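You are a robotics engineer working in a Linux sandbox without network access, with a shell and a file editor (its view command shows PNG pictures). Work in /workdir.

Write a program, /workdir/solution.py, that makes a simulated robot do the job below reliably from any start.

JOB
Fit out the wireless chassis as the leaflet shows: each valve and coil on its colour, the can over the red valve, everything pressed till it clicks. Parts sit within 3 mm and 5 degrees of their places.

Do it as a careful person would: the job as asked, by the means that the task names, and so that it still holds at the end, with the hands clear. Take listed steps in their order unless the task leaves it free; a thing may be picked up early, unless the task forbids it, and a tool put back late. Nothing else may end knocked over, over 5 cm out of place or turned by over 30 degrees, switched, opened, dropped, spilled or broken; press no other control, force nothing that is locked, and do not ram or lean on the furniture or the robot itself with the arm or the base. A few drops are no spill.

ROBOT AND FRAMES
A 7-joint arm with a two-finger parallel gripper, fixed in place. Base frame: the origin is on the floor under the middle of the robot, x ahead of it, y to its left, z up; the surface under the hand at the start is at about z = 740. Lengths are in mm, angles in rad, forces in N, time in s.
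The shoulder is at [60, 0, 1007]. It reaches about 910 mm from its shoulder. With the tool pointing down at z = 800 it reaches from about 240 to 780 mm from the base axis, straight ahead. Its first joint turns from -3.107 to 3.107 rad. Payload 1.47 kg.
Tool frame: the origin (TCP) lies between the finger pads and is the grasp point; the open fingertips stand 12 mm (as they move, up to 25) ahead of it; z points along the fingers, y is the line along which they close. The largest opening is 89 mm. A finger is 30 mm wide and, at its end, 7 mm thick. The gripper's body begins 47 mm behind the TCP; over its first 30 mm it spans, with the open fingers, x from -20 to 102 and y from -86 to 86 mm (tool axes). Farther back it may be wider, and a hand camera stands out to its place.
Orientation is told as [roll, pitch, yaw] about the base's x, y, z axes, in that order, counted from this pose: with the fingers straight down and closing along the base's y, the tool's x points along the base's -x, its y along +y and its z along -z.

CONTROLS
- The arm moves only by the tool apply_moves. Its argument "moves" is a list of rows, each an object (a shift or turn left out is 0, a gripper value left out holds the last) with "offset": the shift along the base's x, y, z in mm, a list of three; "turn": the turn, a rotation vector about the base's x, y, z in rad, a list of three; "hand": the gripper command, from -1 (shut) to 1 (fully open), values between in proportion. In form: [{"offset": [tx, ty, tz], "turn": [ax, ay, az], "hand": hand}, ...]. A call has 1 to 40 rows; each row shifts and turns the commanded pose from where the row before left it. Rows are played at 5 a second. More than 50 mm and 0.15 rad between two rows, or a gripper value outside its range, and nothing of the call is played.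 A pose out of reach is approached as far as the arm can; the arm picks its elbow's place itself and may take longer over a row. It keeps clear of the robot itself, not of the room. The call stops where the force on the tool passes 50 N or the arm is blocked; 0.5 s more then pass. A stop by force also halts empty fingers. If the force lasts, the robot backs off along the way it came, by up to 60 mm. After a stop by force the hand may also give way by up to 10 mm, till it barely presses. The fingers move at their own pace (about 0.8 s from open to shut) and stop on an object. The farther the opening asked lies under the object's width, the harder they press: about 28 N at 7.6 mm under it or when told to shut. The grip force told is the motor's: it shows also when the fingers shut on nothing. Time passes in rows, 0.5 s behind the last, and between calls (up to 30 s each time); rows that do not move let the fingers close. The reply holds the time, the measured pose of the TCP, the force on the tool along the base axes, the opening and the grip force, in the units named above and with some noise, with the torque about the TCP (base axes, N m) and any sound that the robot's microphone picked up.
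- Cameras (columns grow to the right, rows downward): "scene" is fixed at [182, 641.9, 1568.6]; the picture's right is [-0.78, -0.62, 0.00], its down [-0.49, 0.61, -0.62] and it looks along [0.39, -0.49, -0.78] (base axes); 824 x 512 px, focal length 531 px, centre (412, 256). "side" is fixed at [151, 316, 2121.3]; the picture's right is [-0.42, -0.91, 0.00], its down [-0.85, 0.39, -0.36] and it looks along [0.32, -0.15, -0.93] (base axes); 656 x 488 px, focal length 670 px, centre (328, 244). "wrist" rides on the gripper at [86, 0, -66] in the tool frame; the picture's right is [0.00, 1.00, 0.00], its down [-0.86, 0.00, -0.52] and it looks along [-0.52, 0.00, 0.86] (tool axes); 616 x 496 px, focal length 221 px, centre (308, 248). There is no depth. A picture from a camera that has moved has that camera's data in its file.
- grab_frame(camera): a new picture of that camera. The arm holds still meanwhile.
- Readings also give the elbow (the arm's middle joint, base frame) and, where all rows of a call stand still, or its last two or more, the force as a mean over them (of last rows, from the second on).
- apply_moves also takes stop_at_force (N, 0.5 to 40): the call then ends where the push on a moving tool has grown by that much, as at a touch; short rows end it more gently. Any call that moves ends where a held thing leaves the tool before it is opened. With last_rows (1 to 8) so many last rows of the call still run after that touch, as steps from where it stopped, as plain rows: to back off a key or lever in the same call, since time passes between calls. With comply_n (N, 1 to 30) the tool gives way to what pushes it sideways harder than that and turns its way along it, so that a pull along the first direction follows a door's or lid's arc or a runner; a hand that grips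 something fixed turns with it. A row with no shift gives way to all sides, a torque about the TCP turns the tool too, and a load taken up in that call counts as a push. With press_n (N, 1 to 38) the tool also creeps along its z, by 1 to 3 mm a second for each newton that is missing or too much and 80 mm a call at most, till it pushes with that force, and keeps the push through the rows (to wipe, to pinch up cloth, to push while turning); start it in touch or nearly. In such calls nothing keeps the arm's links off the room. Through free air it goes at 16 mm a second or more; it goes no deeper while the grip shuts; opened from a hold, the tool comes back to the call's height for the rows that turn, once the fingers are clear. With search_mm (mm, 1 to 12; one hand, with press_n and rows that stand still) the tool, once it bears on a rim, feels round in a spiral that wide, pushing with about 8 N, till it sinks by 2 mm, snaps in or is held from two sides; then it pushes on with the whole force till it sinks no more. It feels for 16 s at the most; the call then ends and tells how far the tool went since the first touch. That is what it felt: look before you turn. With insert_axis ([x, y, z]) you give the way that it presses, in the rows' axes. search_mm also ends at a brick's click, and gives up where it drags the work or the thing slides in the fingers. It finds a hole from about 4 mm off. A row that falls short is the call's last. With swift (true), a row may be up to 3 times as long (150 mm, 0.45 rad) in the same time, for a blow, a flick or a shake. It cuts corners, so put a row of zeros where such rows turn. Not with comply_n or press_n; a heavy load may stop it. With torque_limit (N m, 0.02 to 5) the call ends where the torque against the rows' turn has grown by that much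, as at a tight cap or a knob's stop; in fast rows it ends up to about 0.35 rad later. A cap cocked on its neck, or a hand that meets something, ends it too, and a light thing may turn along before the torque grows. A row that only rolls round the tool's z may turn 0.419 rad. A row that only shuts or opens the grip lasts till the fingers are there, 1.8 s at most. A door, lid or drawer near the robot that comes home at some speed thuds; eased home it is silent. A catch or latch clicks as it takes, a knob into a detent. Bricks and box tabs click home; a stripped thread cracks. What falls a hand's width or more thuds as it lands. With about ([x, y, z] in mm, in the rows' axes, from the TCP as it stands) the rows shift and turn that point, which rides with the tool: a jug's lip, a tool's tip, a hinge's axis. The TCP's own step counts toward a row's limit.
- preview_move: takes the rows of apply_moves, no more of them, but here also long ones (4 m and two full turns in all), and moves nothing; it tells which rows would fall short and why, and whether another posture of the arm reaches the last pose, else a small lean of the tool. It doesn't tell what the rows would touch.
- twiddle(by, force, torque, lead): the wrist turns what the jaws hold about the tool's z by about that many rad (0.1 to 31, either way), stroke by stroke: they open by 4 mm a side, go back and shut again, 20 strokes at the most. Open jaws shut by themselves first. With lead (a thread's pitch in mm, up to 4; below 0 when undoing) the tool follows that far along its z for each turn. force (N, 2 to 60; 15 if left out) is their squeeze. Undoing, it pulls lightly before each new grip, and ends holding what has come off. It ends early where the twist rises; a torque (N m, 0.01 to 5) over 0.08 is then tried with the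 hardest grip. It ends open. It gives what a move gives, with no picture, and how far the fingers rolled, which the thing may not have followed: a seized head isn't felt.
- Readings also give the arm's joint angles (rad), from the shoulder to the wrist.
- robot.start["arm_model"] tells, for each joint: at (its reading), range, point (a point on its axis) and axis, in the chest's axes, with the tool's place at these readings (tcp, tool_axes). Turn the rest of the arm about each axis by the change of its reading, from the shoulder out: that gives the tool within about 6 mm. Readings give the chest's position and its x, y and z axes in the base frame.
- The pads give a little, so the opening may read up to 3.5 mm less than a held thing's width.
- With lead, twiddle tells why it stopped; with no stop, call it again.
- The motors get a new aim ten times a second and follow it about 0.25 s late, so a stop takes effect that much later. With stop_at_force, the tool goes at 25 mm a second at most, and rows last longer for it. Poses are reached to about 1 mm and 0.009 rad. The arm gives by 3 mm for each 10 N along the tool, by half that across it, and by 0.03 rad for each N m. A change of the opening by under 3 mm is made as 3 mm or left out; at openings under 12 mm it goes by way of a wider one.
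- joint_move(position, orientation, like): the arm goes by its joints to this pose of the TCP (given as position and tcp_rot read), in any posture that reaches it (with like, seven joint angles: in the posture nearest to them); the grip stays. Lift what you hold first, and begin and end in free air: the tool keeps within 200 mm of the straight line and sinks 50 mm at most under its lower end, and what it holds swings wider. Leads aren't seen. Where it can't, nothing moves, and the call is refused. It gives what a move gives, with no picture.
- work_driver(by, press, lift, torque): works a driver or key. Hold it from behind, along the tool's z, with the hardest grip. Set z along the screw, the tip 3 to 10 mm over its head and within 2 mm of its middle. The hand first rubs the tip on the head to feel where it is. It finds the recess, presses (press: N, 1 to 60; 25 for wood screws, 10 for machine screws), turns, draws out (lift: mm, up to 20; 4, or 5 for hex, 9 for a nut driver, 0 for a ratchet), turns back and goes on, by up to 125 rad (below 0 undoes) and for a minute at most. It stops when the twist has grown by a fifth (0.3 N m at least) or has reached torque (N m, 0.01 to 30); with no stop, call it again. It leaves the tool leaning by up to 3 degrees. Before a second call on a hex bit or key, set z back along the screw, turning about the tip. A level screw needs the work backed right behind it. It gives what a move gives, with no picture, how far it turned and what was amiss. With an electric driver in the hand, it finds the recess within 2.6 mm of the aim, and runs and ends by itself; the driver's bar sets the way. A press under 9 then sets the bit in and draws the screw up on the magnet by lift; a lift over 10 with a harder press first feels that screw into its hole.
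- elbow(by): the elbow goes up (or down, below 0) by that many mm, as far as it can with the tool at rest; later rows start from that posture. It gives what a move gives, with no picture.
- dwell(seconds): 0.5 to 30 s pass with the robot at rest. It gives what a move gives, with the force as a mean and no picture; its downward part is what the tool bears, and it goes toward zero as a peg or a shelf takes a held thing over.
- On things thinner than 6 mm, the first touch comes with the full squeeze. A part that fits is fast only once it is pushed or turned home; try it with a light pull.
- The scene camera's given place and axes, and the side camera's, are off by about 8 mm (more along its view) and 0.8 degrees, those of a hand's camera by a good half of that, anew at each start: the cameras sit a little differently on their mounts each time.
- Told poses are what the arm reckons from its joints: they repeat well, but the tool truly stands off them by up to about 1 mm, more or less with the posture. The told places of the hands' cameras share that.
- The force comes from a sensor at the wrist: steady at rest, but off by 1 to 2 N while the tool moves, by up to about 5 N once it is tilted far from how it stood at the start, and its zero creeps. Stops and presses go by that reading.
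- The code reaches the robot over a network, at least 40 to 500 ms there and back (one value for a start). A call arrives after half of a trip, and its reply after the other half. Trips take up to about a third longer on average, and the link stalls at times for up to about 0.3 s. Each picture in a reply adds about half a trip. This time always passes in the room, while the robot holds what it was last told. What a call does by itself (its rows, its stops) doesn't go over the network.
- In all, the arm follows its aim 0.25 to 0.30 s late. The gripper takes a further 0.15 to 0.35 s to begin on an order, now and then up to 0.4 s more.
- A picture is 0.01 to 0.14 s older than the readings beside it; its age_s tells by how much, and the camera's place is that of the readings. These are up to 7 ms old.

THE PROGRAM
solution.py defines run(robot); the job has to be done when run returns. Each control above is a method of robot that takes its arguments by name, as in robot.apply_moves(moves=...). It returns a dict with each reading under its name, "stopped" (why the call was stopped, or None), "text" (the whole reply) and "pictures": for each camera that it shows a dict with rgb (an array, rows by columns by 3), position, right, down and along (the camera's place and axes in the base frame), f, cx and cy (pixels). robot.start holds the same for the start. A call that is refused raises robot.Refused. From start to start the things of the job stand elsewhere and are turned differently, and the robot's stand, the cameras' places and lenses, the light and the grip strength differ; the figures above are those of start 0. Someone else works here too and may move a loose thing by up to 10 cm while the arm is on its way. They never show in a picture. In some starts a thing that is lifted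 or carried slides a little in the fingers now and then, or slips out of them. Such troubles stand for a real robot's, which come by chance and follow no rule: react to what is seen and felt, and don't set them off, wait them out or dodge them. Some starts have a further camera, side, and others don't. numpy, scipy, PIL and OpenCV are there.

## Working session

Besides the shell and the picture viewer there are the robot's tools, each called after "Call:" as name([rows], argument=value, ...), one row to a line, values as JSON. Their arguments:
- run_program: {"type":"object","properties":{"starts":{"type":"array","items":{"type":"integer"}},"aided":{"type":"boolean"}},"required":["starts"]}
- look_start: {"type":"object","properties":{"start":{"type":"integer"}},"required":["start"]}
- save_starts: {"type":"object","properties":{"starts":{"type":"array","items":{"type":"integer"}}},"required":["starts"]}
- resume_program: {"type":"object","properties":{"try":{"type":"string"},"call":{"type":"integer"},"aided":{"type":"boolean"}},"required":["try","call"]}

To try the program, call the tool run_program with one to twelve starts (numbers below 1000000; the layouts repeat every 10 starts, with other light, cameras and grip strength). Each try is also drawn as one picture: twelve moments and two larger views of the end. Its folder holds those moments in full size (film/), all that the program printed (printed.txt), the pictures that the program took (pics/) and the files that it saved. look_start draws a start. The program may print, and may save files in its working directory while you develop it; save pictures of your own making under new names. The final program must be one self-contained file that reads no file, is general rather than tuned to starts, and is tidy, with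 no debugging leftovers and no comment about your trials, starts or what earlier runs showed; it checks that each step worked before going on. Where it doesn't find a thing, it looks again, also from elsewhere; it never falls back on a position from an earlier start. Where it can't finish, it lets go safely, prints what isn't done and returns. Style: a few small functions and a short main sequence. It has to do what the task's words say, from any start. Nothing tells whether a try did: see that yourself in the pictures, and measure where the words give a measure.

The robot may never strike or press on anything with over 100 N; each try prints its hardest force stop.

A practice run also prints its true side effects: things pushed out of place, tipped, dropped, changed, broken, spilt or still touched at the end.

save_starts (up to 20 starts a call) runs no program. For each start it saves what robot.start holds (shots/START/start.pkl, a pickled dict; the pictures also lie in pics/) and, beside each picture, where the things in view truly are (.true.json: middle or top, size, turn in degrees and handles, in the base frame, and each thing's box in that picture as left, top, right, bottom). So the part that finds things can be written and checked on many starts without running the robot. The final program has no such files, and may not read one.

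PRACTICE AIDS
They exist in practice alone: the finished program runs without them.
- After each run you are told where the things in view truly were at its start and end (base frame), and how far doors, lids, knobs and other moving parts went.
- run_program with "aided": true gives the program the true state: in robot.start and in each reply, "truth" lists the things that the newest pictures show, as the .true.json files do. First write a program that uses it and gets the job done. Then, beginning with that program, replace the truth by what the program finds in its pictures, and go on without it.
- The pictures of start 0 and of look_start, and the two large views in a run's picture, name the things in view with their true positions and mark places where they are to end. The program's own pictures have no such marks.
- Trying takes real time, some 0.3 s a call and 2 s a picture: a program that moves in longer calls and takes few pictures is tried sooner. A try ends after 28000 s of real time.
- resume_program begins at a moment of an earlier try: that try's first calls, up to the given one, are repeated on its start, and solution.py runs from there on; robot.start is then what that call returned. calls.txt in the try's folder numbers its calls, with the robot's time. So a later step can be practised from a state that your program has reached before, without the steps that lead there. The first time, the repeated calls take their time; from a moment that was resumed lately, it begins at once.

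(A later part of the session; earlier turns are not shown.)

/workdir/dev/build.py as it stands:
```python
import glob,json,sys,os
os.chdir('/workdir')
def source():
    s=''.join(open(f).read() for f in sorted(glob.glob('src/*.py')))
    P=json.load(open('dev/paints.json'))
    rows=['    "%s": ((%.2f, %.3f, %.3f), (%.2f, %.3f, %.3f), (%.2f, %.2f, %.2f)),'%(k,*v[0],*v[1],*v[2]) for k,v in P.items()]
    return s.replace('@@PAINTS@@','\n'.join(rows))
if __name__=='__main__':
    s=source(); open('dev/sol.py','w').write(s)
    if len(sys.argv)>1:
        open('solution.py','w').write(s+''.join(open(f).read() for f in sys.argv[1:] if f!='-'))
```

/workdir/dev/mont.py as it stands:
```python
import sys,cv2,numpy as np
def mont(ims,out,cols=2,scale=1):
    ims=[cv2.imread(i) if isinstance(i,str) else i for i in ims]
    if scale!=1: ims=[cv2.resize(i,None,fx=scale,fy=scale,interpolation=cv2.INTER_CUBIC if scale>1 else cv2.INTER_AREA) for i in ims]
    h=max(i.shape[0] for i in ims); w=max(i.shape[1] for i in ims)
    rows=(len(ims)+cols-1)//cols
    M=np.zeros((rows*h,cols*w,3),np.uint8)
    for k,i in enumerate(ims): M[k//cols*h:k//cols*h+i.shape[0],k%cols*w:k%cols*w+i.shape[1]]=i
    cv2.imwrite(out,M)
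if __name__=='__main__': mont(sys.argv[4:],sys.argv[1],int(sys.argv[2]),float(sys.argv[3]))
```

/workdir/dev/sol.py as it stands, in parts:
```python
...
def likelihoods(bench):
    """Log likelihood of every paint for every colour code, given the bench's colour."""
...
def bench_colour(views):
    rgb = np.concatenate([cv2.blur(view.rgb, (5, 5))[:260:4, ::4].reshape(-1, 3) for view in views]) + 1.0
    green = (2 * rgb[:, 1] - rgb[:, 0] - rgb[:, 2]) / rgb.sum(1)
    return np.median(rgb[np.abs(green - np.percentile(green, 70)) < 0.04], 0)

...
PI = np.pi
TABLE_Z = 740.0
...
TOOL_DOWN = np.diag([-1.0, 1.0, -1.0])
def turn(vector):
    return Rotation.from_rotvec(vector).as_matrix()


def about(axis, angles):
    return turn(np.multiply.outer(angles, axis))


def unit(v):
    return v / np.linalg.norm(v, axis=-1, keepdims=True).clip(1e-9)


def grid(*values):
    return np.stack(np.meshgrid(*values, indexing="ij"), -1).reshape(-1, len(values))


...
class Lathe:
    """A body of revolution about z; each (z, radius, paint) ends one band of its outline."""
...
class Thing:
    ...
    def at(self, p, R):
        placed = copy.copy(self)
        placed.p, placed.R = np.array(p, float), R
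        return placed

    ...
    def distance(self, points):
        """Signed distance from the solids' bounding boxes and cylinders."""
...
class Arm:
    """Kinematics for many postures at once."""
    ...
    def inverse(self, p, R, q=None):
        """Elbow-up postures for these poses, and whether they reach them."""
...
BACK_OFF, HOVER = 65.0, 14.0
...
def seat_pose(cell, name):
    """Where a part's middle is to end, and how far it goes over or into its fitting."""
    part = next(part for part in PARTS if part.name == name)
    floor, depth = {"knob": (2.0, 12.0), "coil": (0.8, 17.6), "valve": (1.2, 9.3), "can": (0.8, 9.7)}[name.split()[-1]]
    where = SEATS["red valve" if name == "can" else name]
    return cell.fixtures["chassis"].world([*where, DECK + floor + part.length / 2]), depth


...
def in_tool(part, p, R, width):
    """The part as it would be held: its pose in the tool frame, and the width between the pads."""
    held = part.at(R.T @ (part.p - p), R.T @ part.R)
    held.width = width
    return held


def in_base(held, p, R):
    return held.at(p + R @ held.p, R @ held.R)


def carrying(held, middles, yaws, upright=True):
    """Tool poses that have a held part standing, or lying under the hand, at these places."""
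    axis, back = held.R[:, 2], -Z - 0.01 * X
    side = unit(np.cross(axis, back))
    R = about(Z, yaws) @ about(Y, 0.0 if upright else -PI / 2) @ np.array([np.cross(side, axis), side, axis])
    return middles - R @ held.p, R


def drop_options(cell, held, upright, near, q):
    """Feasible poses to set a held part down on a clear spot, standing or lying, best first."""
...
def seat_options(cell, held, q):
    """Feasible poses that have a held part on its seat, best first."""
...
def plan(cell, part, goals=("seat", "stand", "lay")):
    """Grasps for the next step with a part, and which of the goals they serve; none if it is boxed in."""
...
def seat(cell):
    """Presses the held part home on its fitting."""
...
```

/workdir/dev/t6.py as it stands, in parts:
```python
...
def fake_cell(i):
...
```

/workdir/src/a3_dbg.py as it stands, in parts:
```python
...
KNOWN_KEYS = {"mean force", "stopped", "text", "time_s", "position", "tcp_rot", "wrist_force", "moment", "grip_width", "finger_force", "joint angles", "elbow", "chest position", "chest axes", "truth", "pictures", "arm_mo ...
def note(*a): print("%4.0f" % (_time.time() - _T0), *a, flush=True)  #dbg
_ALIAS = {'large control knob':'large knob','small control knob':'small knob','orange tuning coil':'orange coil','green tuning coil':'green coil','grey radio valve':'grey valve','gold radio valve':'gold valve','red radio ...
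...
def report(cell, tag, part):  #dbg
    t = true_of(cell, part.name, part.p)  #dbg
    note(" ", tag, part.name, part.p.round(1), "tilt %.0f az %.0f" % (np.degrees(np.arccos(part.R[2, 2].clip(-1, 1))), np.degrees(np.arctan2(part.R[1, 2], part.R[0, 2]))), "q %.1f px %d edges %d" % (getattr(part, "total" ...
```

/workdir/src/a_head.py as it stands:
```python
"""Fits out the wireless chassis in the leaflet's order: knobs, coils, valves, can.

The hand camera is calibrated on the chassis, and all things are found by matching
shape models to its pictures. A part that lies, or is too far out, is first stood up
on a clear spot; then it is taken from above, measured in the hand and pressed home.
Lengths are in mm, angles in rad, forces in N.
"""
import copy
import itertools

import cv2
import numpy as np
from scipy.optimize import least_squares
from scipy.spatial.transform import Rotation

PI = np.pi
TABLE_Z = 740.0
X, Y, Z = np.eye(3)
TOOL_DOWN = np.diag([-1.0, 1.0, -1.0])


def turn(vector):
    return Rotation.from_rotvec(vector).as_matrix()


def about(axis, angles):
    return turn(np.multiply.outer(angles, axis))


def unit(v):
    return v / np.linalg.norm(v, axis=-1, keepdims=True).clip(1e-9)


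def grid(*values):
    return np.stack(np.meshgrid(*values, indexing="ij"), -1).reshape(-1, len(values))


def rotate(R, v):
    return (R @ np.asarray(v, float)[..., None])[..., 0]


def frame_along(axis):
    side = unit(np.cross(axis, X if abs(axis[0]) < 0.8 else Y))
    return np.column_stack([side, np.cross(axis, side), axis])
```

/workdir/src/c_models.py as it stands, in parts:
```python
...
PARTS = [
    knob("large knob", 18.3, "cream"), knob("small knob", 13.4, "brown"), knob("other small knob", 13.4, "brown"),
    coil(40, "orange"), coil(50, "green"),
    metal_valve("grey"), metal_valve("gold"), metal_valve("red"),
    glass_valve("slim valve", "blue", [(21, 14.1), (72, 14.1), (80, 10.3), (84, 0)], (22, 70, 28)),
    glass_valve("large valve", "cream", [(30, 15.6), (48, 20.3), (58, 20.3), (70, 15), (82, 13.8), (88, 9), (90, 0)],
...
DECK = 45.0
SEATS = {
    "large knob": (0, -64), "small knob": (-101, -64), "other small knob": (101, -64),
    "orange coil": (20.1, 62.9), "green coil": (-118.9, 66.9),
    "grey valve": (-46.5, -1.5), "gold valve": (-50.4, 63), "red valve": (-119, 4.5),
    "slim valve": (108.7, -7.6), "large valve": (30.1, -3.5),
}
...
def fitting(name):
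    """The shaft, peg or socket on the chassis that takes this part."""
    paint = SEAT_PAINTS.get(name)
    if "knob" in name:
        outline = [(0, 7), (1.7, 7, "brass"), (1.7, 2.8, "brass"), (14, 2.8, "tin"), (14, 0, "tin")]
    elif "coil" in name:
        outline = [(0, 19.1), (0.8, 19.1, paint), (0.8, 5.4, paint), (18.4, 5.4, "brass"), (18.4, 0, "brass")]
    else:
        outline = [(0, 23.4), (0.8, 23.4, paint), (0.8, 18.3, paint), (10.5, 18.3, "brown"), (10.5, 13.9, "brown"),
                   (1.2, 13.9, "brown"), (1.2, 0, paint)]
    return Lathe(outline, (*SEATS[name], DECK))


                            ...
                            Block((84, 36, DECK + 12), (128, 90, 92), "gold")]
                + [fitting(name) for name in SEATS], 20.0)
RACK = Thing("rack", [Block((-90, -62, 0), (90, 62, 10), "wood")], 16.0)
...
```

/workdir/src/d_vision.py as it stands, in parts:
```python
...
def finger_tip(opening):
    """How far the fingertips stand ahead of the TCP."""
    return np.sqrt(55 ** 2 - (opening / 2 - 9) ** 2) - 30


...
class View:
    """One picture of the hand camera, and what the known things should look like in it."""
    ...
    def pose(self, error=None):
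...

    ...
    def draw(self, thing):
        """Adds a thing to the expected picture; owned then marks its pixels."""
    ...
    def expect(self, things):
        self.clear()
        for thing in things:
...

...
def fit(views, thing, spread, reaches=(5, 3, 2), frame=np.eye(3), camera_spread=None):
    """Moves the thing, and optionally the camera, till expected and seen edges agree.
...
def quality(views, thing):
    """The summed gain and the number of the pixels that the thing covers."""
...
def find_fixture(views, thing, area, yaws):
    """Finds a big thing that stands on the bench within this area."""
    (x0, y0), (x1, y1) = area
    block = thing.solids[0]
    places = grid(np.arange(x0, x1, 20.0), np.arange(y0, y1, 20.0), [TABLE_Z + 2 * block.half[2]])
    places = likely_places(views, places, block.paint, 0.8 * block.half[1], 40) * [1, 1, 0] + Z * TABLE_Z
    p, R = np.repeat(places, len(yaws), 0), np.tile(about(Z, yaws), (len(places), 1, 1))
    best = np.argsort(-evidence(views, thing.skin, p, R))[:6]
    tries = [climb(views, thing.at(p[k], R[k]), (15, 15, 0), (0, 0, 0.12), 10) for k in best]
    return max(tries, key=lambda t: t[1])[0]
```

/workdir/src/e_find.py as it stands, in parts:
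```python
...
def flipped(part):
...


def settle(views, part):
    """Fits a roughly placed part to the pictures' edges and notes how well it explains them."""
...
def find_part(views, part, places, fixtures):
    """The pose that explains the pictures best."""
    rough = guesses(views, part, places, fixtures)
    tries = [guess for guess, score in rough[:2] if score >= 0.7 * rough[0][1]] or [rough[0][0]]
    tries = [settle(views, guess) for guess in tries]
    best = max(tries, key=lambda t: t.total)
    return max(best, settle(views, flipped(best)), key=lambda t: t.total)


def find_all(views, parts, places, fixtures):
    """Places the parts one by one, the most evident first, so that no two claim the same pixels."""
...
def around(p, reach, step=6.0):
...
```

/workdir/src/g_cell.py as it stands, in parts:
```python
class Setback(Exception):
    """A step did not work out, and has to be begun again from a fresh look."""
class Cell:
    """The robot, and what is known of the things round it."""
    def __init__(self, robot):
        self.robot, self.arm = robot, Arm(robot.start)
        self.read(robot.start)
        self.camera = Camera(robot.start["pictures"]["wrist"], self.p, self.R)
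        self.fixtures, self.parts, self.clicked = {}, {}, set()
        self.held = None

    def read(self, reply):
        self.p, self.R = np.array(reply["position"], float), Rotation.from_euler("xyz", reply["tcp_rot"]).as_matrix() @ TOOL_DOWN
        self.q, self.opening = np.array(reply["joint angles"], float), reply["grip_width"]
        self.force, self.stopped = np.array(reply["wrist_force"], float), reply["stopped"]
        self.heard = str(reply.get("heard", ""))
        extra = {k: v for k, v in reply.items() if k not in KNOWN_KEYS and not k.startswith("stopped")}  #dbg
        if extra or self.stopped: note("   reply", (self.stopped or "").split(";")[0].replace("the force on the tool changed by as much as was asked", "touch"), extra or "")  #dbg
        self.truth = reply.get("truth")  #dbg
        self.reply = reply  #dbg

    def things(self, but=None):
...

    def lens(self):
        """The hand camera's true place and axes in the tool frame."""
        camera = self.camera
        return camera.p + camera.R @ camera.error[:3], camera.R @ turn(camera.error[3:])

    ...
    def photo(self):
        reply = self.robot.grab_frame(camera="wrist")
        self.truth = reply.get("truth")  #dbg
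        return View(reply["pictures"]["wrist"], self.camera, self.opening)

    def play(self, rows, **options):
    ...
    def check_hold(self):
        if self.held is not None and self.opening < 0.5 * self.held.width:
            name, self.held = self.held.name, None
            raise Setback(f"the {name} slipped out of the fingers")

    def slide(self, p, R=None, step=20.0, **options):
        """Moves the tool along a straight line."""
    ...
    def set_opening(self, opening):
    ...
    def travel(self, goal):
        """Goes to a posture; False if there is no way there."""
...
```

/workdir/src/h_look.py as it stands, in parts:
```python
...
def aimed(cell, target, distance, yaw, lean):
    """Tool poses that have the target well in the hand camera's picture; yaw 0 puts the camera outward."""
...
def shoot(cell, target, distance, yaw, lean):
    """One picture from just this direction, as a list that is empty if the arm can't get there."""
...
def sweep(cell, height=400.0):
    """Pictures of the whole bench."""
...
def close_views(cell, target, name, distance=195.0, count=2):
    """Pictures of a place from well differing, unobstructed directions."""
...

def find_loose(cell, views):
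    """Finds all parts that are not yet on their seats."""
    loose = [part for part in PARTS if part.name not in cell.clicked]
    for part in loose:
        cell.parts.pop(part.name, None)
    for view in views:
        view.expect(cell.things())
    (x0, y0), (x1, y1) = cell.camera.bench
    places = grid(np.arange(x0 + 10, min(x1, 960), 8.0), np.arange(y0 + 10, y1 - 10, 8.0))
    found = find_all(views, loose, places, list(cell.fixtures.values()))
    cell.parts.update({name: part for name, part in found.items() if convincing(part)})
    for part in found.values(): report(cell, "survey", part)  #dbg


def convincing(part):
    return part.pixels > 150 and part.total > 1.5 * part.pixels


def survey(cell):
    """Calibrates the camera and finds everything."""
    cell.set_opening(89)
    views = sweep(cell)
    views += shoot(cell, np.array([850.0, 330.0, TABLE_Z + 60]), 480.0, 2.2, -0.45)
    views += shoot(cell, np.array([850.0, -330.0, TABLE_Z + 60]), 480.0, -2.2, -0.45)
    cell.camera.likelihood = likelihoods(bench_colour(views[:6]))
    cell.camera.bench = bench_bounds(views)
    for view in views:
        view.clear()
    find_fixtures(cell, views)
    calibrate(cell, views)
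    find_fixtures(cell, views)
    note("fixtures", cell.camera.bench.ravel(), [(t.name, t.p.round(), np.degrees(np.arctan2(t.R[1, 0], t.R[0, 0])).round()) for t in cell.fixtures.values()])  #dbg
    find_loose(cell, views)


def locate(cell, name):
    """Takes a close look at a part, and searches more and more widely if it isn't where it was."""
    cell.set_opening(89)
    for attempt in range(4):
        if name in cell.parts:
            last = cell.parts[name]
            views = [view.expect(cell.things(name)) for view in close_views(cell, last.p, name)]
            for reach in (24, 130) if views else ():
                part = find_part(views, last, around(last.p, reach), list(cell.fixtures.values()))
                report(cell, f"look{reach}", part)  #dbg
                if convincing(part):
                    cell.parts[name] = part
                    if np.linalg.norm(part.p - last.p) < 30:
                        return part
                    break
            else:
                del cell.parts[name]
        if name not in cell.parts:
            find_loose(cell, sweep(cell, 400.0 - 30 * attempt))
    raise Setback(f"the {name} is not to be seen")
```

View /workdir/runs/008_start0/film.png

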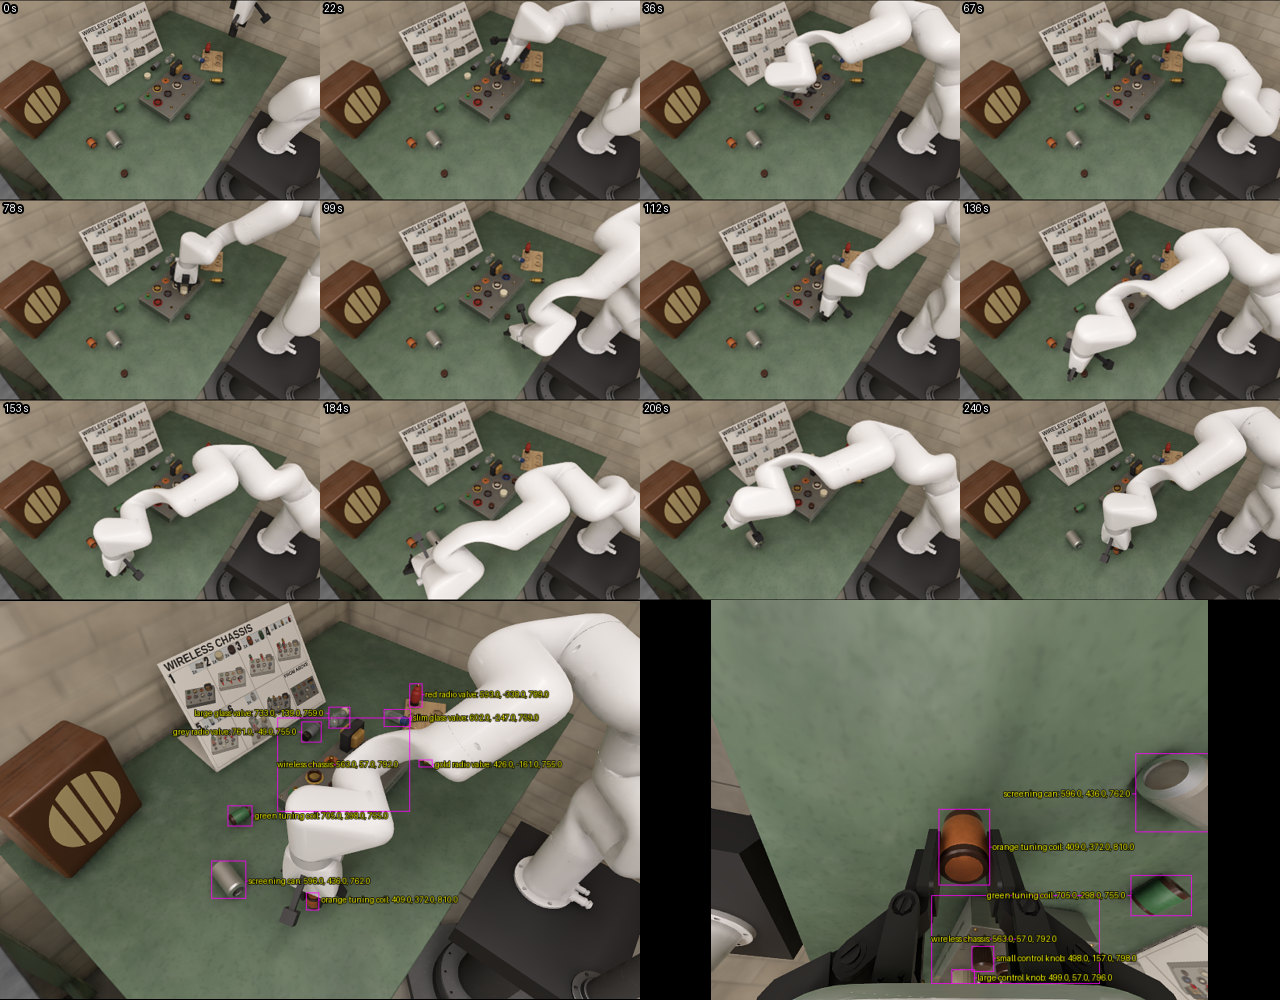

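```bash
cd /workdir && sed -n '/ 154   after/,/ 191 /p' runs/008_start9/printed.txt | cut -c1-200; ls runs/008_start9/pics | head -20; python3 dev/mont.py v/a.png 4 0.6 $(ls runs/008_start9/pics/*wrist*.png | head -9 | tail -8); cat runs/008_start9/calls.txt | sed -n 1,30p | cut -c1-200
```

```text
 154   after small knob [354.2  75.  797.2] tilt 4 az 108 q 5.0 px 1307 edges 144 | err [1.2 0.  1.2] tilt 0
 154   model small knob [354.8  74.8 796.4] tilt 0 az 0 q 5.0 px 2941 edges 137 | err [ 1.8 -0.2  0.4] tilt 0
 158    route 3
 164   look24 other small knob [658.8 544.7 749.6] tilt 0 az 0 q 4.7 px 2107 edges 242 | err [ 0.8 -0.3 -0.4] tilt 0
 164 other small knob stand
 168   before grasp other small knob [657.4 544.8 750. ] tilt 0 az 0 q 4.9 px 1161 edges 139 | err [-0.6 -0.2 -0. ] tilt 0
 170    reply stopped in row 11: touch 
 170    at grasp [  5.7  -0.2 -31.9] [-0.4 -0.6  0.2] slant 50
the fingers met something on their way to the other small knob
 174    route 3
 180   look24 other small knob [658.6 544.7 749.4] tilt 0 az 0 q 4.1 px 2162 edges 189 | err [ 0.6 -0.3 -0.6] tilt 0
 180 other small knob stand
 182    route 3
 187   before grasp other small knob [657.9 544.  750. ] tilt 0 az 0 q 4.7 px 1166 edges 130 | err [-0.1 -1.   0. ] tilt 0
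 191    at grasp [ 0.4  1.  -0.1] [-0.4 -0.2  0.1] slant 50
000_scene.json
000_scene.png
000_side.json
000_side.png
000_wrist.json
000_wrist.png
003_wrist.json
003_wrist.png
006_wrist.json
006_wrist.png
008_wrist.json
008_wrist.png
011_wrist.json
011_wrist.png
013_wrist.json
013_wrist.png
015_wrist.json
015_wrist.png
019_wrist.json
019_wrist.png
1 1.1 s apply_moves
2 4.8 s joint_move
3 5.0 s grab_frame
4 7.0 s joint_move
5 7.1 s grab_frame
6 9.5 s joint_move
7 9.7 s grab_frame
8 12.1 s joint_move
9 12.2 s grab_frame
10 15.0 s joint_move
11 15.2 s grab_frame
12 17.0 s joint_move
13 17.2 s grab_frame
14 23.9 s joint_move
15 24.1 s grab_frame
16 26.8 s joint_move
17 26.9 s grab_frame
18 29.0 s joint_move
19 29.2 s grab_frame
20 30.9 s joint_move
21 31.1 s grab_frame
22 37.8 s joint_move
23 38.0 s grab_frame
24 40.3 s joint_move
25 40.5 s grab_frame
26 56.0 s apply_moves
27 58.3 s joint_move
28 58.5 s grab_frame
29 61.2 s joint_move
30 61.6 s grab_frame
```

View /workdir/v/a.png

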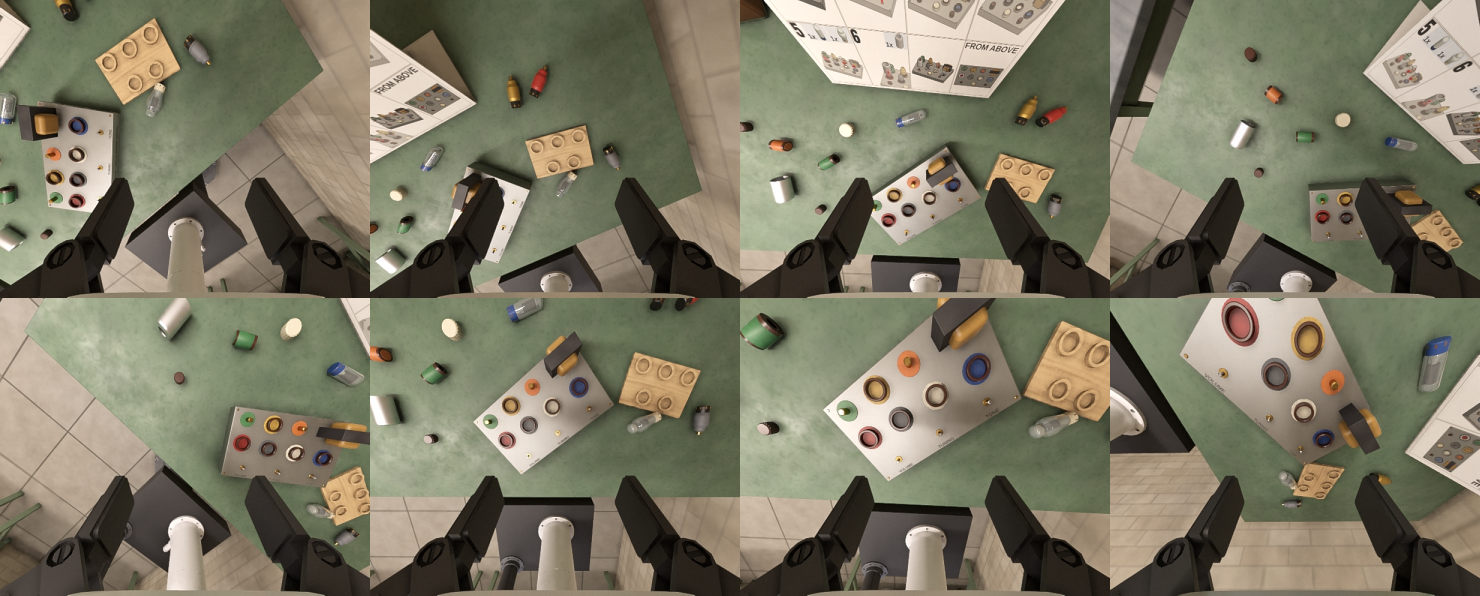

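```bash
cd /workdir && ls runs/008_start9/pics | grep png | tr '\n' ' '; sed -n 80,125p runs/008_start9/calls.txt | tr '\n' ';'; F=$(ls runs/008_start9/pics/*wrist*.png | sed -n '24,35p'); echo $F; python3 dev/mont.py v/a.png 4 0.6 $F
```

```text
000_scene.png 000_side.png 000_wrist.png 003_wrist.png 006_wrist.png 008_wrist.png 011_wrist.png 013_wrist.png 015_wrist.png 019_wrist.png 021_wrist.png 024_wrist.png 026_wrist.png 029_wrist.png 031_wrist.png 035_wrist.png 038_wrist.png 043_wrist.png 049_wrist.png 053_wrist.png 061_wrist.png 065_wrist.png 067_wrist.png 071_wrist.png 077_wrist.png 081_wrist.png 089_wrist.png 092_wrist.png 097_wrist.png 100_wrist.png 106_wrist.png 111_wrist.png 117_wrist.png 122_wrist.png 126_wrist.png 134_wrist.png 136_wrist.png 140_wrist.png 146_wrist.png 149_wrist.png 156_wrist.png 160_wrist.png 163_wrist.png 165_wrist.png 167_wrist.png 171_wrist.png 177_wrist.png 180_wrist.png 188_wrist.png 190_wrist.png 193_wrist.png 199_wrist.png 80 159.8 s grab_frame;81 162.9 s apply_moves;82 164.0 s apply_moves;83 166.5 s apply_moves;84 167.9 s joint_move;85 168.1 s grab_frame;86 169.3 s joint_move;87 174.0 s joint_move;88 175.3 s joint_move;89 175.5 s grab_frame;90 178.0 s apply_moves;91 179.4 s joint_move;92 182.5 s joint_move;93 183.7 s joint_move;94 183.8 s grab_frame;95 187.5 s apply_moves;96 189.8 s apply_moves;97 191.5 s apply_moves;98 193.2 s apply_moves;99 193.4 s grab_frame;100 195.0 s joint_move;101 197.2 s joint_move;102 197.3 s grab_frame;103 199.8 s apply_moves;104 203.2 s apply_moves;105 205.1 s apply_moves;106 207.2 s apply_moves;107 208.9 s apply_moves;108 210.8 s joint_move;109 211.0 s grab_frame;110 213.5 s joint_move;111 213.7 s grab_frame;112 216.1 s apply_moves;113 219.8 s joint_move;114 220.0 s grab_frame;115 223.6 s apply_moves;116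 225.7 s apply_moves;117 227.4 s apply_moves;118 229.1 s apply_moves;119 229.3 s grab_frame;120 231.9 s joint_move;121 233.0 s joint_move;122 233.2 s grab_frame;123 234.6 s apply_moves;124 238.2 s apply_moves;125 241.6 s apply_moves;runs/008_start9/pics/081_wrist.png runs/008_start9/pics/089_wrist.png runs/008_start9/pics/092_wrist.png runs/008_start9/pics/097_wrist.png runs/008_start9/pics/100_wrist.png runs/008_start9/pics/106_wrist.png runs/008_start9/pics/111_wrist.png runs/008_start9/pics/117_wrist.png runs/008_start9/pics/122_wrist.png runs/008_start9/pics/126_wrist.png runs/008_start9/pics/134_wrist.png runs/008_start9/pics/136_wrist.png
```

View /workdir/v/a.png

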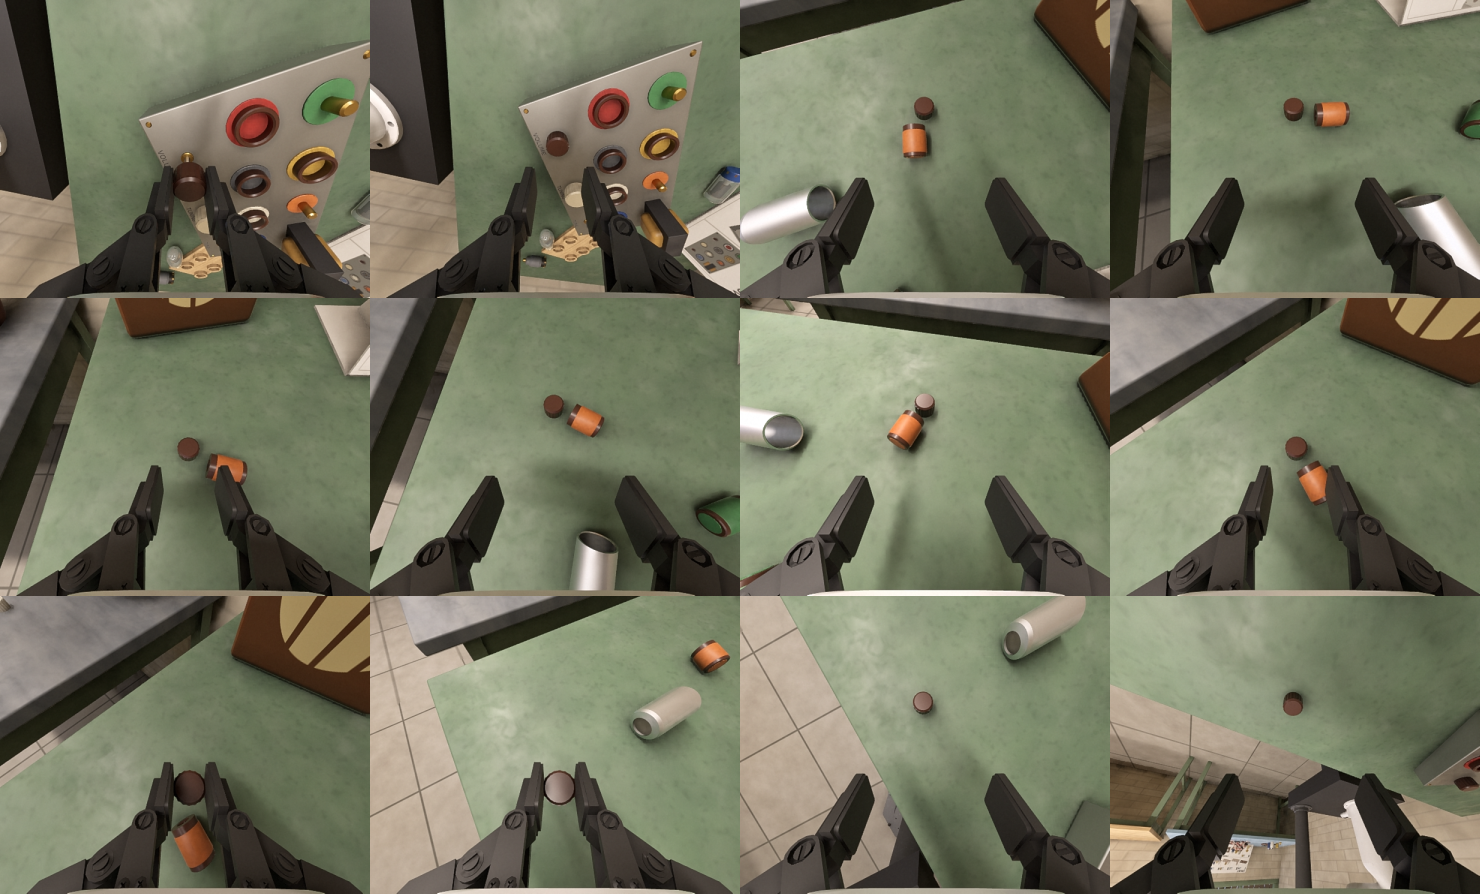

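```bash
cd /workdir && python3 - <<'E'
def sub(f,*pairs):
    s=open('src/'+f).read()
    for a,b in pairs:
        assert a in s,(f,a)
        s=s.replace(a,b)
    open('src/'+f,'w').write(s)
sub('a3_dbg.py',('def note(*a): print("%4.0f" % (_time.time() - _T0), *a, flush=True)  #dbg',
'''np.set_printoptions(suppress=True, linewidth=200)  #dbg
def note(*a): print("%4.0f" % (_time.time() - _T0), *a, file=open("log.txt", "a"), flush=True)  #dbg
import pickle as _pickle  #dbg
def dump(cell, tag, views, part):  #dbg
    _pickle.dump(dict(tag=tag, views=[(v.index, v.opening) for v in views], error=cell.camera.error.copy(), bench=cell.camera.bench, colour=cell.colour, things=[(t.name, t.p, t.R) for t in cell.things()], part=(part.name, part.p, part.R), truth=cell.truth), open("states.pkl", "ab"))  #dbg'''))
sub('c_models.py',('''        outline = [(0, 7), (1.7, 7, "brass"), (1.7, 2.8, "brass"), (14, 2.8, "tin"), (14, 0, "tin")]
    elif "coil" in name:
        outline = [(0, 19.1), (0.8, 19.1, paint), (0.8, 5.4, paint), (18.4, 5.4, "brass"), (18.4, 0, "brass")]
    else:
        outline = [(0, 23.4), (0.8, 23.4, paint), (0.8, 18.3, paint), (10.5, 18.3, "brown"), (10.5, 13.9, "brown"),
                   (1.2, 13.9, "brown"), (1.2, 0, paint)]
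    return Lathe(outline, (*SEATS[name], DECK))
''','''        outlines = [(0, 7), (1.7, 7, "brass"), (1.7, 2.8, "brass")], [(1.7, 2.8), (14, 2.8, "tin"), (14, 0, "tin")]
    elif "coil" in name:
        outlines = [(0, 19.1), (0.8, 19.1, paint), (0.8, 5.4, paint)], [(0.8, 5.4), (18.4, 5.4, "brass"), (18.4, 0, "brass")]
    else:
        outlines = ([(0, 23.4), (0.8, 23.4, paint), (0.8, 18.3, paint)],
                    [(0.8, 18.3), (10.5, 18.3, "brown"), (10.5, 13.9, "brown"), (1.2, 13.9, "brown"), (1.2, 0, paint)])
    return [Lathe(outline, (*SEATS[name], DECK)) for outline in outlines]
'''),('[fitting(name) for name in SEATS]','[solid for name in SEATS for solid in fitting(name)]'))
sub('d_vision.py',('[TABLE_Z + 2 * block.half[2]]','[TABLE_Z + min(2 * block.half[2], DECK)]'))
sub('g_cell.py',('''        return View(reply["pictures"]["wrist"], self.camera, self.opening)
''','''        view = View(reply["pictures"]["wrist"], self.camera, self.opening)
        self.shots = view.index = getattr(self, "shots", 0) + 1; view.opening = self.opening  #dbg
        return view
'''),('''        self.heard = str(reply.get("heard", ""))
''','''        self.heard += str(reply.get("heard", ""))
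'''),('''        self.robot, self.arm = robot, Arm(robot.start)
''','''        self.robot, self.arm, self.heard = robot, Arm(robot.start), ""
'''),('self.fixtures, self.parts, self.clicked = {}, {}, set()','self.fixtures, self.parts, self.seated = {}, {}, set()'),
('''            name, self.held = self.held.name, None
''','''            name, self.held = self.held.name, None
            self.parts.pop(name, None)
'''),
('''    def lens(self):''','''    def loose(self):
        return [part for part in self.parts.values() if part.name not in self.seated]

    def lens(self):'''))
sub('h_look.py',('cell.clicked','cell.seated'),
('''    views += shoot(cell, np.array([850.0, 330.0, TABLE_Z + 60]), 480.0, 2.2, -0.45)
    views += shoot(cell, np.array([850.0, -330.0, TABLE_Z + 60]), 480.0, -2.2, -0.45)
    cell.camera.likelihood = likelihoods(bench_colour(views[:6]))
''','''    cell.camera.likelihood = likelihoods(bench_colour(views))
    cell.colour = bench_colour(views)  #dbg
    for y in (440.0, -440.0):
        views += shoot(cell, np.array([880.0, y, TABLE_Z]), 470.0, 0.0, 0.95)
'''))
s=open('src/h_look.py').read()
s=s[:s.index('def locate')]+'''def moved_parts(cell, views):
    """The loose parts that should show in these pictures but don't."""
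    loose = [part for part in cell.loose() if cell.held is None or part.name != cell.held.name]
    for view in views:
        view.expect([t for t in cell.things() if t.name in cell.fixtures or t.name in cell.seated])
        if cell.held is not None:
            view.draw(in_base(cell.held, cell.p, cell.R))
    near = [part for part in loose if min(np.linalg.norm(part.p - view.told[0]) for view in views) < 400]
    marks = {part.name: quality(views, part) for part in near}
    note("   near", {n: round(t / p, 1) for n, (t, p) in marks.items() if p > 300 and t < 2.5 * p})  #dbg
    return [name for name, (total, pixels) in marks.items() if pixels > 300 and total < 0.8 * pixels]


def refind(cell, views, name):
    """Finds a part near where it was, or else forgets where it is; returns how far it is from there."""
    last = cell.parts.pop(name)
    for view in views:
        view.expect(cell.things())
    for reach in (24, 130):
        part = find_part(views, last, around(last.p, reach), list(cell.fixtures.values()))
        report(cell, f"look{reach}", part); dump(cell, "look", views, part)  #dbg
        if convincing(part):
            cell.parts[name] = part
            return np.linalg.norm(part.p - last.p)
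    return np.inf


def locate(cell, name):
    """Takes a close look at a part and its neighbours, and searches the bench for any that are missing."""
    cell.set_opening(89)
    for attempt in range(4):
        shifts = [np.inf]
        if name in cell.parts:
            views = close_views(cell, cell.parts[name].p, name)
            shifts = [refind(cell, views, other) for other in moved_parts(cell, views) if other != name]
            shifts.append(refind(cell, views, name))
        if max(shifts) == np.inf:
            find_loose(cell, sweep(cell, 400.0 - 30 * attempt))
        if shifts[-1] < 30:
            return cell.parts.get(name) or locate(cell, name)
    raise Setback(f"the {name} is not to be seen")
'''
s=s.replace('''        if max(shifts) == np.inf:
            find_loose(cell, sweep(cell, 400.0 - 30 * attempt))
        if shifts[-1] < 30:
            return cell.parts.get(name) or locate(cell, name)
''','''        if max(shifts) == np.inf:
            find_missing(cell, sweep(cell, 400.0 - 30 * attempt))
        if shifts[-1] < 30:
            return cell.parts[name]
''')
a=s.index('def find_loose'); b=s.index('def convincing')
s=s[:a]+'''def find_missing(cell, views):
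    """Searches the whole bench for the parts whose places aren't known."""
    for view in views:
        view.expect(cell.things())
    (x0, y0), (x1, y1) = cell.camera.bench
    places = grid(np.arange(x0 + 10, min(x1, 960), 8.0), np.arange(y0 + 10, y1 - 10, 8.0))
    found = find_all(views, [part for part in PARTS if part.name not in cell.parts], places, list(cell.fixtures.values()))
    cell.parts.update({name: part for name, part in found.items() if convincing(part)})
    for part in found.values(): report(cell, "survey", part); dump(cell, "survey", views, part)  #dbg


'''+s[b:]
s=s.replace('find_loose(cell, views)','find_missing(cell, views)')
s=s.replace('[(t.name, t.p.round(), np.degrees(np.arctan2(t.R[1, 0], t.R[0, 0])).round()) for t in cell.fixtures.values()]','[(t.name, *map(int, t.p[:2]), int(np.degrees(np.arctan2(t.R[1, 0], t.R[0, 0])))) for t in cell.fixtures.values()]')
open('src/h_look.py','w').write(s)
sub('e_find.py',('''    return max(best, settle(views, flipped(best)), key=lambda t: t.total)
''','''    other = settle(views, flipped(best))
    note("     flip", part.name, "%.2f" % ((best.total - other.total) / max(best.pixels, 1)), best.agreed, other.agreed)  #dbg
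    return max(best, other, key=lambda t: t.total)
'''))
E
cat > src/j_act.py <<'E'


# ---------------------------------------------------------------- handling

def first_reached(cell, options):
    for option in options[:8]:
        if cell.travel(option["q"]):
            return option
    raise Setback("the arm found no way there")


def check_surroundings(cell, view):
    """Makes sure that the loose parts in this picture are still where they were."""
    for name in moved_parts(cell, [view]):
        if refind(cell, [view], name) > 10:
            raise Setback(f"the {name} has moved")


def centred(held):
    """A held part as the flat pads align it."""
    axis = held.R[:, 2]
    aligned = Y * np.sign(axis[1]) if abs(axis[1]) > 0.7 else unit(axis * [1, 0, 1])
    return held.at(held.p * [1, 0, 1], turn(np.cross(axis, aligned)) @ held.R)


def seen_in_hand(cell, view, part):
    """The part, fitted to the picture by the moves that the pads allow it."""
    part = fit([view], part, (3, 0.7, 3, 0.002, 0.04, 0.002), (10, 6, 3, 2), cell.R)
    part.total, part.pixels = quality([view], part)
    return part


def take_hold(cell, part, width):
    """Notes where the part sits in the shut fingers, and by how much one picture misjudges its distance."""
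    view = cell.photo().expect(cell.things(part.name))
    part = in_base(centred(in_tool(part, cell.p, cell.R, width)), cell.p, cell.R)
    report(cell, "  prior", part)  #dbg
    part = fit([view], part, (1.5, 1.5, 0, 0, 0, 0), (5, 3, 2))
    report(cell, "  held", part); dump(cell, "held", [view], part)  #dbg
    cell.held = in_tool(part, cell.p, cell.R, width)
    cell.misjudged = (seen_in_hand(cell, view, part).p - part.p) @ cell.R
    note("     misjudged", cell.misjudged.round(1))  #dbg


def measure_held(cell):
    """Looks whether the part has slid in the fingers; returns the picture."""
    view = cell.photo().expect(cell.things(cell.held.name))
    part = seen_in_hand(cell, view, in_base(cell.held, cell.p + cell.R @ cell.misjudged, cell.R))
    before = cell.held  #dbg
    if convincing(part):
        cell.held = in_tool(part, cell.p + cell.R @ cell.misjudged, cell.R, cell.held.width)
    report(cell, "in hand", part.at(part.p - cell.R @ cell.misjudged, part.R)); dump(cell, "hand", [view], part)  #dbg
    note("     slid", (cell.held.p - before.p).round(1), np.degrees(np.cross(before.R[:, 2], cell.held.R[:, 2])[1]).round(1), cell.opening)  #dbg
    return view


def pick_up(cell, part, options):
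    """Takes a part by the first of these grasps that the arm gets to, and lifts it."""
    cell.set_opening(options[0]["width"] + options[0]["spare"])
    grasp = first_reached(cell, [option for option in options if option["spare"] == options[0]["spare"]])
    p, R, width = grasp["p"], grasp["R"], grasp["width"]
    view = cell.photo()
    check_surroundings(cell, view)
    seen = settle([view.expect(cell.things(part.name))], part)
    report(cell, "before grasp", seen)  #dbg
    if not convincing(seen) or np.linalg.norm(seen.p - part.p) > 7:
        raise Setback(f"the {part.name} has moved")
    cell.slide(p - 10 * R[:, 2], R, step=4.0, stop_at_force=5)
    if not cell.stopped:
        cell.slide(p, R, step=1.5, stop_at_force=5)
    note("   at grasp", (R.T @ (cell.p - p)).round(1), cell.force, "slant %.0f" % np.degrees(np.arctan2(*(in_tool(part, p, R, 0).R[[0, 2], 2] * [1, -1]))), "spare", grasp["spare"])  #dbg
    if np.linalg.norm(cell.p - p) > 4:
        cell.slide(p - BACK_OFF * R[:, 2], R)
        raise Setback(f"the fingers met something on their way to the {part.name}")
    cell.set_opening(0)
    note("   closed", cell.opening, cell.force, cell.reply["finger_force"])  #dbg
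    if abs(cell.opening - width + 1) > 4:
        let_go(cell, width + grasp["spare"])
        raise Setback(f"the fingers did not close on the {part.name} as they should")
    take_hold(cell, part, width)
    cell.slide(cell.p + 50 * Z, step=10.0)


def let_go(cell, opening):
    cell.held = None
    cell.set_opening(opening)
    cell.slide(cell.p - BACK_OFF * cell.R[:, 2], step=10.0)


def same_heading(cell, R, middle, upright=True):
    """The tool pose near the axes R that has the held part at this place."""
    p, axes = carrying(cell.held, middle, np.arange(360) * PI / 180, upright)
    k = np.einsum("ijk,jk->i", axes, R).argmax()
    return p[k], axes[k]


def lower(cell, p, R, margin):
    """Goes down to a touch that is expected within a margin of this pose."""
    cell.slide(p + margin * Z, R, step=5.0, stop_at_force=5)
    if not cell.stopped:
        cell.slide(p - margin * Z, R, step=1.0, stop_at_force=3)
    note("   touched", (cell.p - p).round(1), cell.force)  #dbg


def put_down(cell, upright):
    """Sets the held part on a clear spot of the bench, standing or lying."""
    measure_held(cell)
    spot = first_reached(cell, drop_options(cell, cell.held, upright, cell.p * [1, 1, 0] + TABLE_Z * Z, cell.q))
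    middle = in_base(cell.held, spot["p"], spot["R"]).p
    check_surroundings(cell, measure_held(cell))
    lower(cell, *same_heading(cell, spot["R"], middle, upright), 10)
    cell.parts[cell.held.name] = in_base(cell.held, cell.p, cell.R)
    let_go(cell, cell.held.width + 30)


def sight_chassis(cell, view):
    """Corrects the chassis by a picture that also shows the held part, so that their errors cancel."""
    view.expect([t for t in cell.things(cell.held.name) if t.name != "chassis"] + [in_base(cell.held, cell.p, cell.R)])
    chassis = fit([view], cell.fixtures["chassis"], (3, 3, 0, 0, 0, 0.01), (6, 3, 2))
    note("   chassis", (chassis.p - cell.fixtures["chassis"].p).round(1), chassis.agreed)  #dbg
    cell.fixtures["chassis"] = chassis


def insert(cell):
    """Works the held part onto its fitting and lets go of it there; returns the tool's axes."""
    name = cell.held.name
    measure_held(cell)
    option = first_reached(cell, seat_options(cell, cell.held, cell.q))
    hover = cell.p
    for _ in range(4):
        sight_chassis(cell, measure_held(cell))
        middle, depth = seat_pose(cell, name)
        p, R = same_heading(cell, option["R"], middle)
        cell.slide([*p[:2], cell.p[2]], R)
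        cell.heard = ""
        lower(cell, p + (depth - 3) * Z, R, 10)
        cell.play([{}] * 10, press_n=22, search_mm=5)
        note("   pressed", (cell.p - p).round(1), cell.force, cell.reply.get("mean force"), "gap", option["gap"].round())  #dbg
        measure_held(cell)
        off = in_base(cell.held, cell.p, cell.R).p - middle
        note("   off", off.round(1), cell.heard)  #dbg
        if "snap" in cell.heard or (off[2] < 0.55 * depth and np.linalg.norm(off[:2]) < 4):
            cell.parts[name] = cell.held.at(middle, np.eye(3))
            let_go(cell, cell.held.width + 10)
            return R
        cell.slide([*cell.p[:2], hover[2]], step=10.0)
    raise Setback(f"the {name} does not go onto its fitting")


def press_home(cell, part, R):
    """Presses on top of a part with the fingertips, harder and harder, till it clicks."""
    opening = 22 if part.name == "can" else 0
    R = about(Z, np.arctan2(-R[0, 1], R[1, 1])) @ TOOL_DOWN
    p = part.p + (part.length / 2 + finger_tip(opening)) * Z
    cell.slide(p + 25 * Z, R)
    cell.set_opening(opening)
    lower(cell, p, R, 10)
    for force in (15, 22, 30, 38):
        if "snap" not in cell.heard:
            cell.play([{}] * 5, press_n=force)
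            note("   top", force, (cell.p - p).round(1), cell.force, cell.reply.get("mean force"), cell.heard)  #dbg
    if "snap" not in cell.heard:
        cell.slide(cell.p - 20 * Z, step=0.5, stop_at_force=40)
        note("   top hard", (cell.p - p).round(1), cell.force, cell.heard)  #dbg
    cell.slide(p + 50 * Z, step=10.0)


def advance(cell, name):
    """Takes a part one step nearer to its seat."""
    part = locate(cell, name)
    options, goal = plan(cell, part)
    note(name, goal)  #dbg
    if not options:
        others = [other for other in cell.loose() if other.name != name]
        part = locate(cell, min(others, key=lambda other: np.linalg.norm(other.p - part.p)).name)
        options, goal = plan(cell, part, ("stand", "lay"))
        note("  first", part.name, goal)  #dbg
    if not options:
        raise Setback(f"there is no way to take hold of the {name}")
    pick_up(cell, part, options)
    if goal != "seat":
        return put_down(cell, goal == "stand")
    R = insert(cell)
    if "snap" not in cell.heard:
        press_home(cell, cell.parts[name], R)
    note("  SEATED", name, cell.heard)  #dbg
    cell.seated.add(name)
    seen = settle([cell.photo().expect(cell.things(name))], cell.parts[name])  #dbg
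    report(cell, "after", seen)  #dbg
    report(cell, "model", cell.parts[name])  #dbg


def free_hand(cell):
    """Gets rid of a held part after a setback, by setting it down."""
    for upright in (True, False, False):
        if cell.held is not None:
            try:
                put_down(cell, upright)
            except Setback as setback:
                note("SETBACK", setback)  #dbg
                print(setback)


def run(robot):
    cell = Cell(robot)
    survey(cell)
    for part in PARTS:
        for _ in range(8):
            if part.name not in cell.seated:
                try:
                    advance(cell, part.name)
                except Setback as setback:
                    note("SETBACK", setback)  #dbg
                    print(setback)
                    free_hand(cell)
                    if cell.held is not None:
                        return
    cell.slide(cell.p + 100 * Z)
    print("not done:", [part.name for part in PARTS if part.name not in cell.seated])
E
python3 dev/build.py -; cd dev; export OMP_NUM_THREADS=1 OPENBLAS_NUM_THREADS=1; python3 - <<'E'
from t6 import *
cell=fake_cell(19)
for y in (440.,-440.):
  for d,l in ((470,.95),(470,.8),(520,.95)):
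    p,R,s=aimed(cell,np.array([880,y,740.]),d,0.,l); q,ok=cell.arm.inverse(p[None],R[None]); print(p.round(),s.round(2),q.round(2),ok)
E
```

```text
Traceback (most recent call last):
  File "<stdin>", line 1, in <module>
  File "/workdir/dev/t6.py", line 1, in <module>
    from t3 import *
  File "/workdir/dev/t3.py", line 1, in <module>
    from t1 import *
  File "/workdir/dev/t1.py", line 4, in <module>
    from sol import *
  File "/workdir/dev/sol.py", line 59, in <module>
    np.set_printoptions(suppress=True, linewidth=200)  #dbg
    ^^
NameError: name 'np' is not defined
```

```bash
cd /workdir && mv src/a_head.py src/a1_head.py && python3 dev/build.py -; cd dev; export OMP_NUM_THREADS=1 OPENBLAS_NUM_THREADS=1; python3 - <<'E'
from t6 import *
cell=fake_cell(19)
for y in (440.,-440.):
  for d,l in ((470,.95),(470,.8),(520,.95)):
    p,R,s=aimed(cell,np.array([880,y,740.]),d,0.,l); q,ok=cell.arm.inverse(p[None],R[None]); print(p.round(),s.round(2),q.round(2),ok)
E
```

```text
[619. 296. 987.] [ 0.57  0.3  -0.77] [[ 0.46  0.2   0.02  2.25 -0.04 -0.26  0.03]] [ True]
[ 655.  315. 1029.] [ 0.46  0.25 -0.85] [[ 0.49  0.23  0.    1.95  0.02  0.16 -0.02]] [ True]
[ 591.  281. 1025.] [ 0.57  0.3  -0.77] [[ 0.38  0.03  0.07  2.34 -0.21 -0.18  0.18]] [ True]
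[ 616. -302.  987.] [ 0.57 -0.31 -0.77] [[-0.52  0.2   0.02  2.25 -0.04 -0.26  0.03]] [ True]
[ 651. -321. 1029.] [ 0.46 -0.25 -0.85] [[-0.5   0.23  0.    1.95  0.02  0.16 -0.02]] [ True]
[ 587. -287. 1025.] [ 0.57 -0.31 -0.77] [[-0.61  0.03  0.07  2.34 -0.21 -0.18  0.18]] [ True]
```

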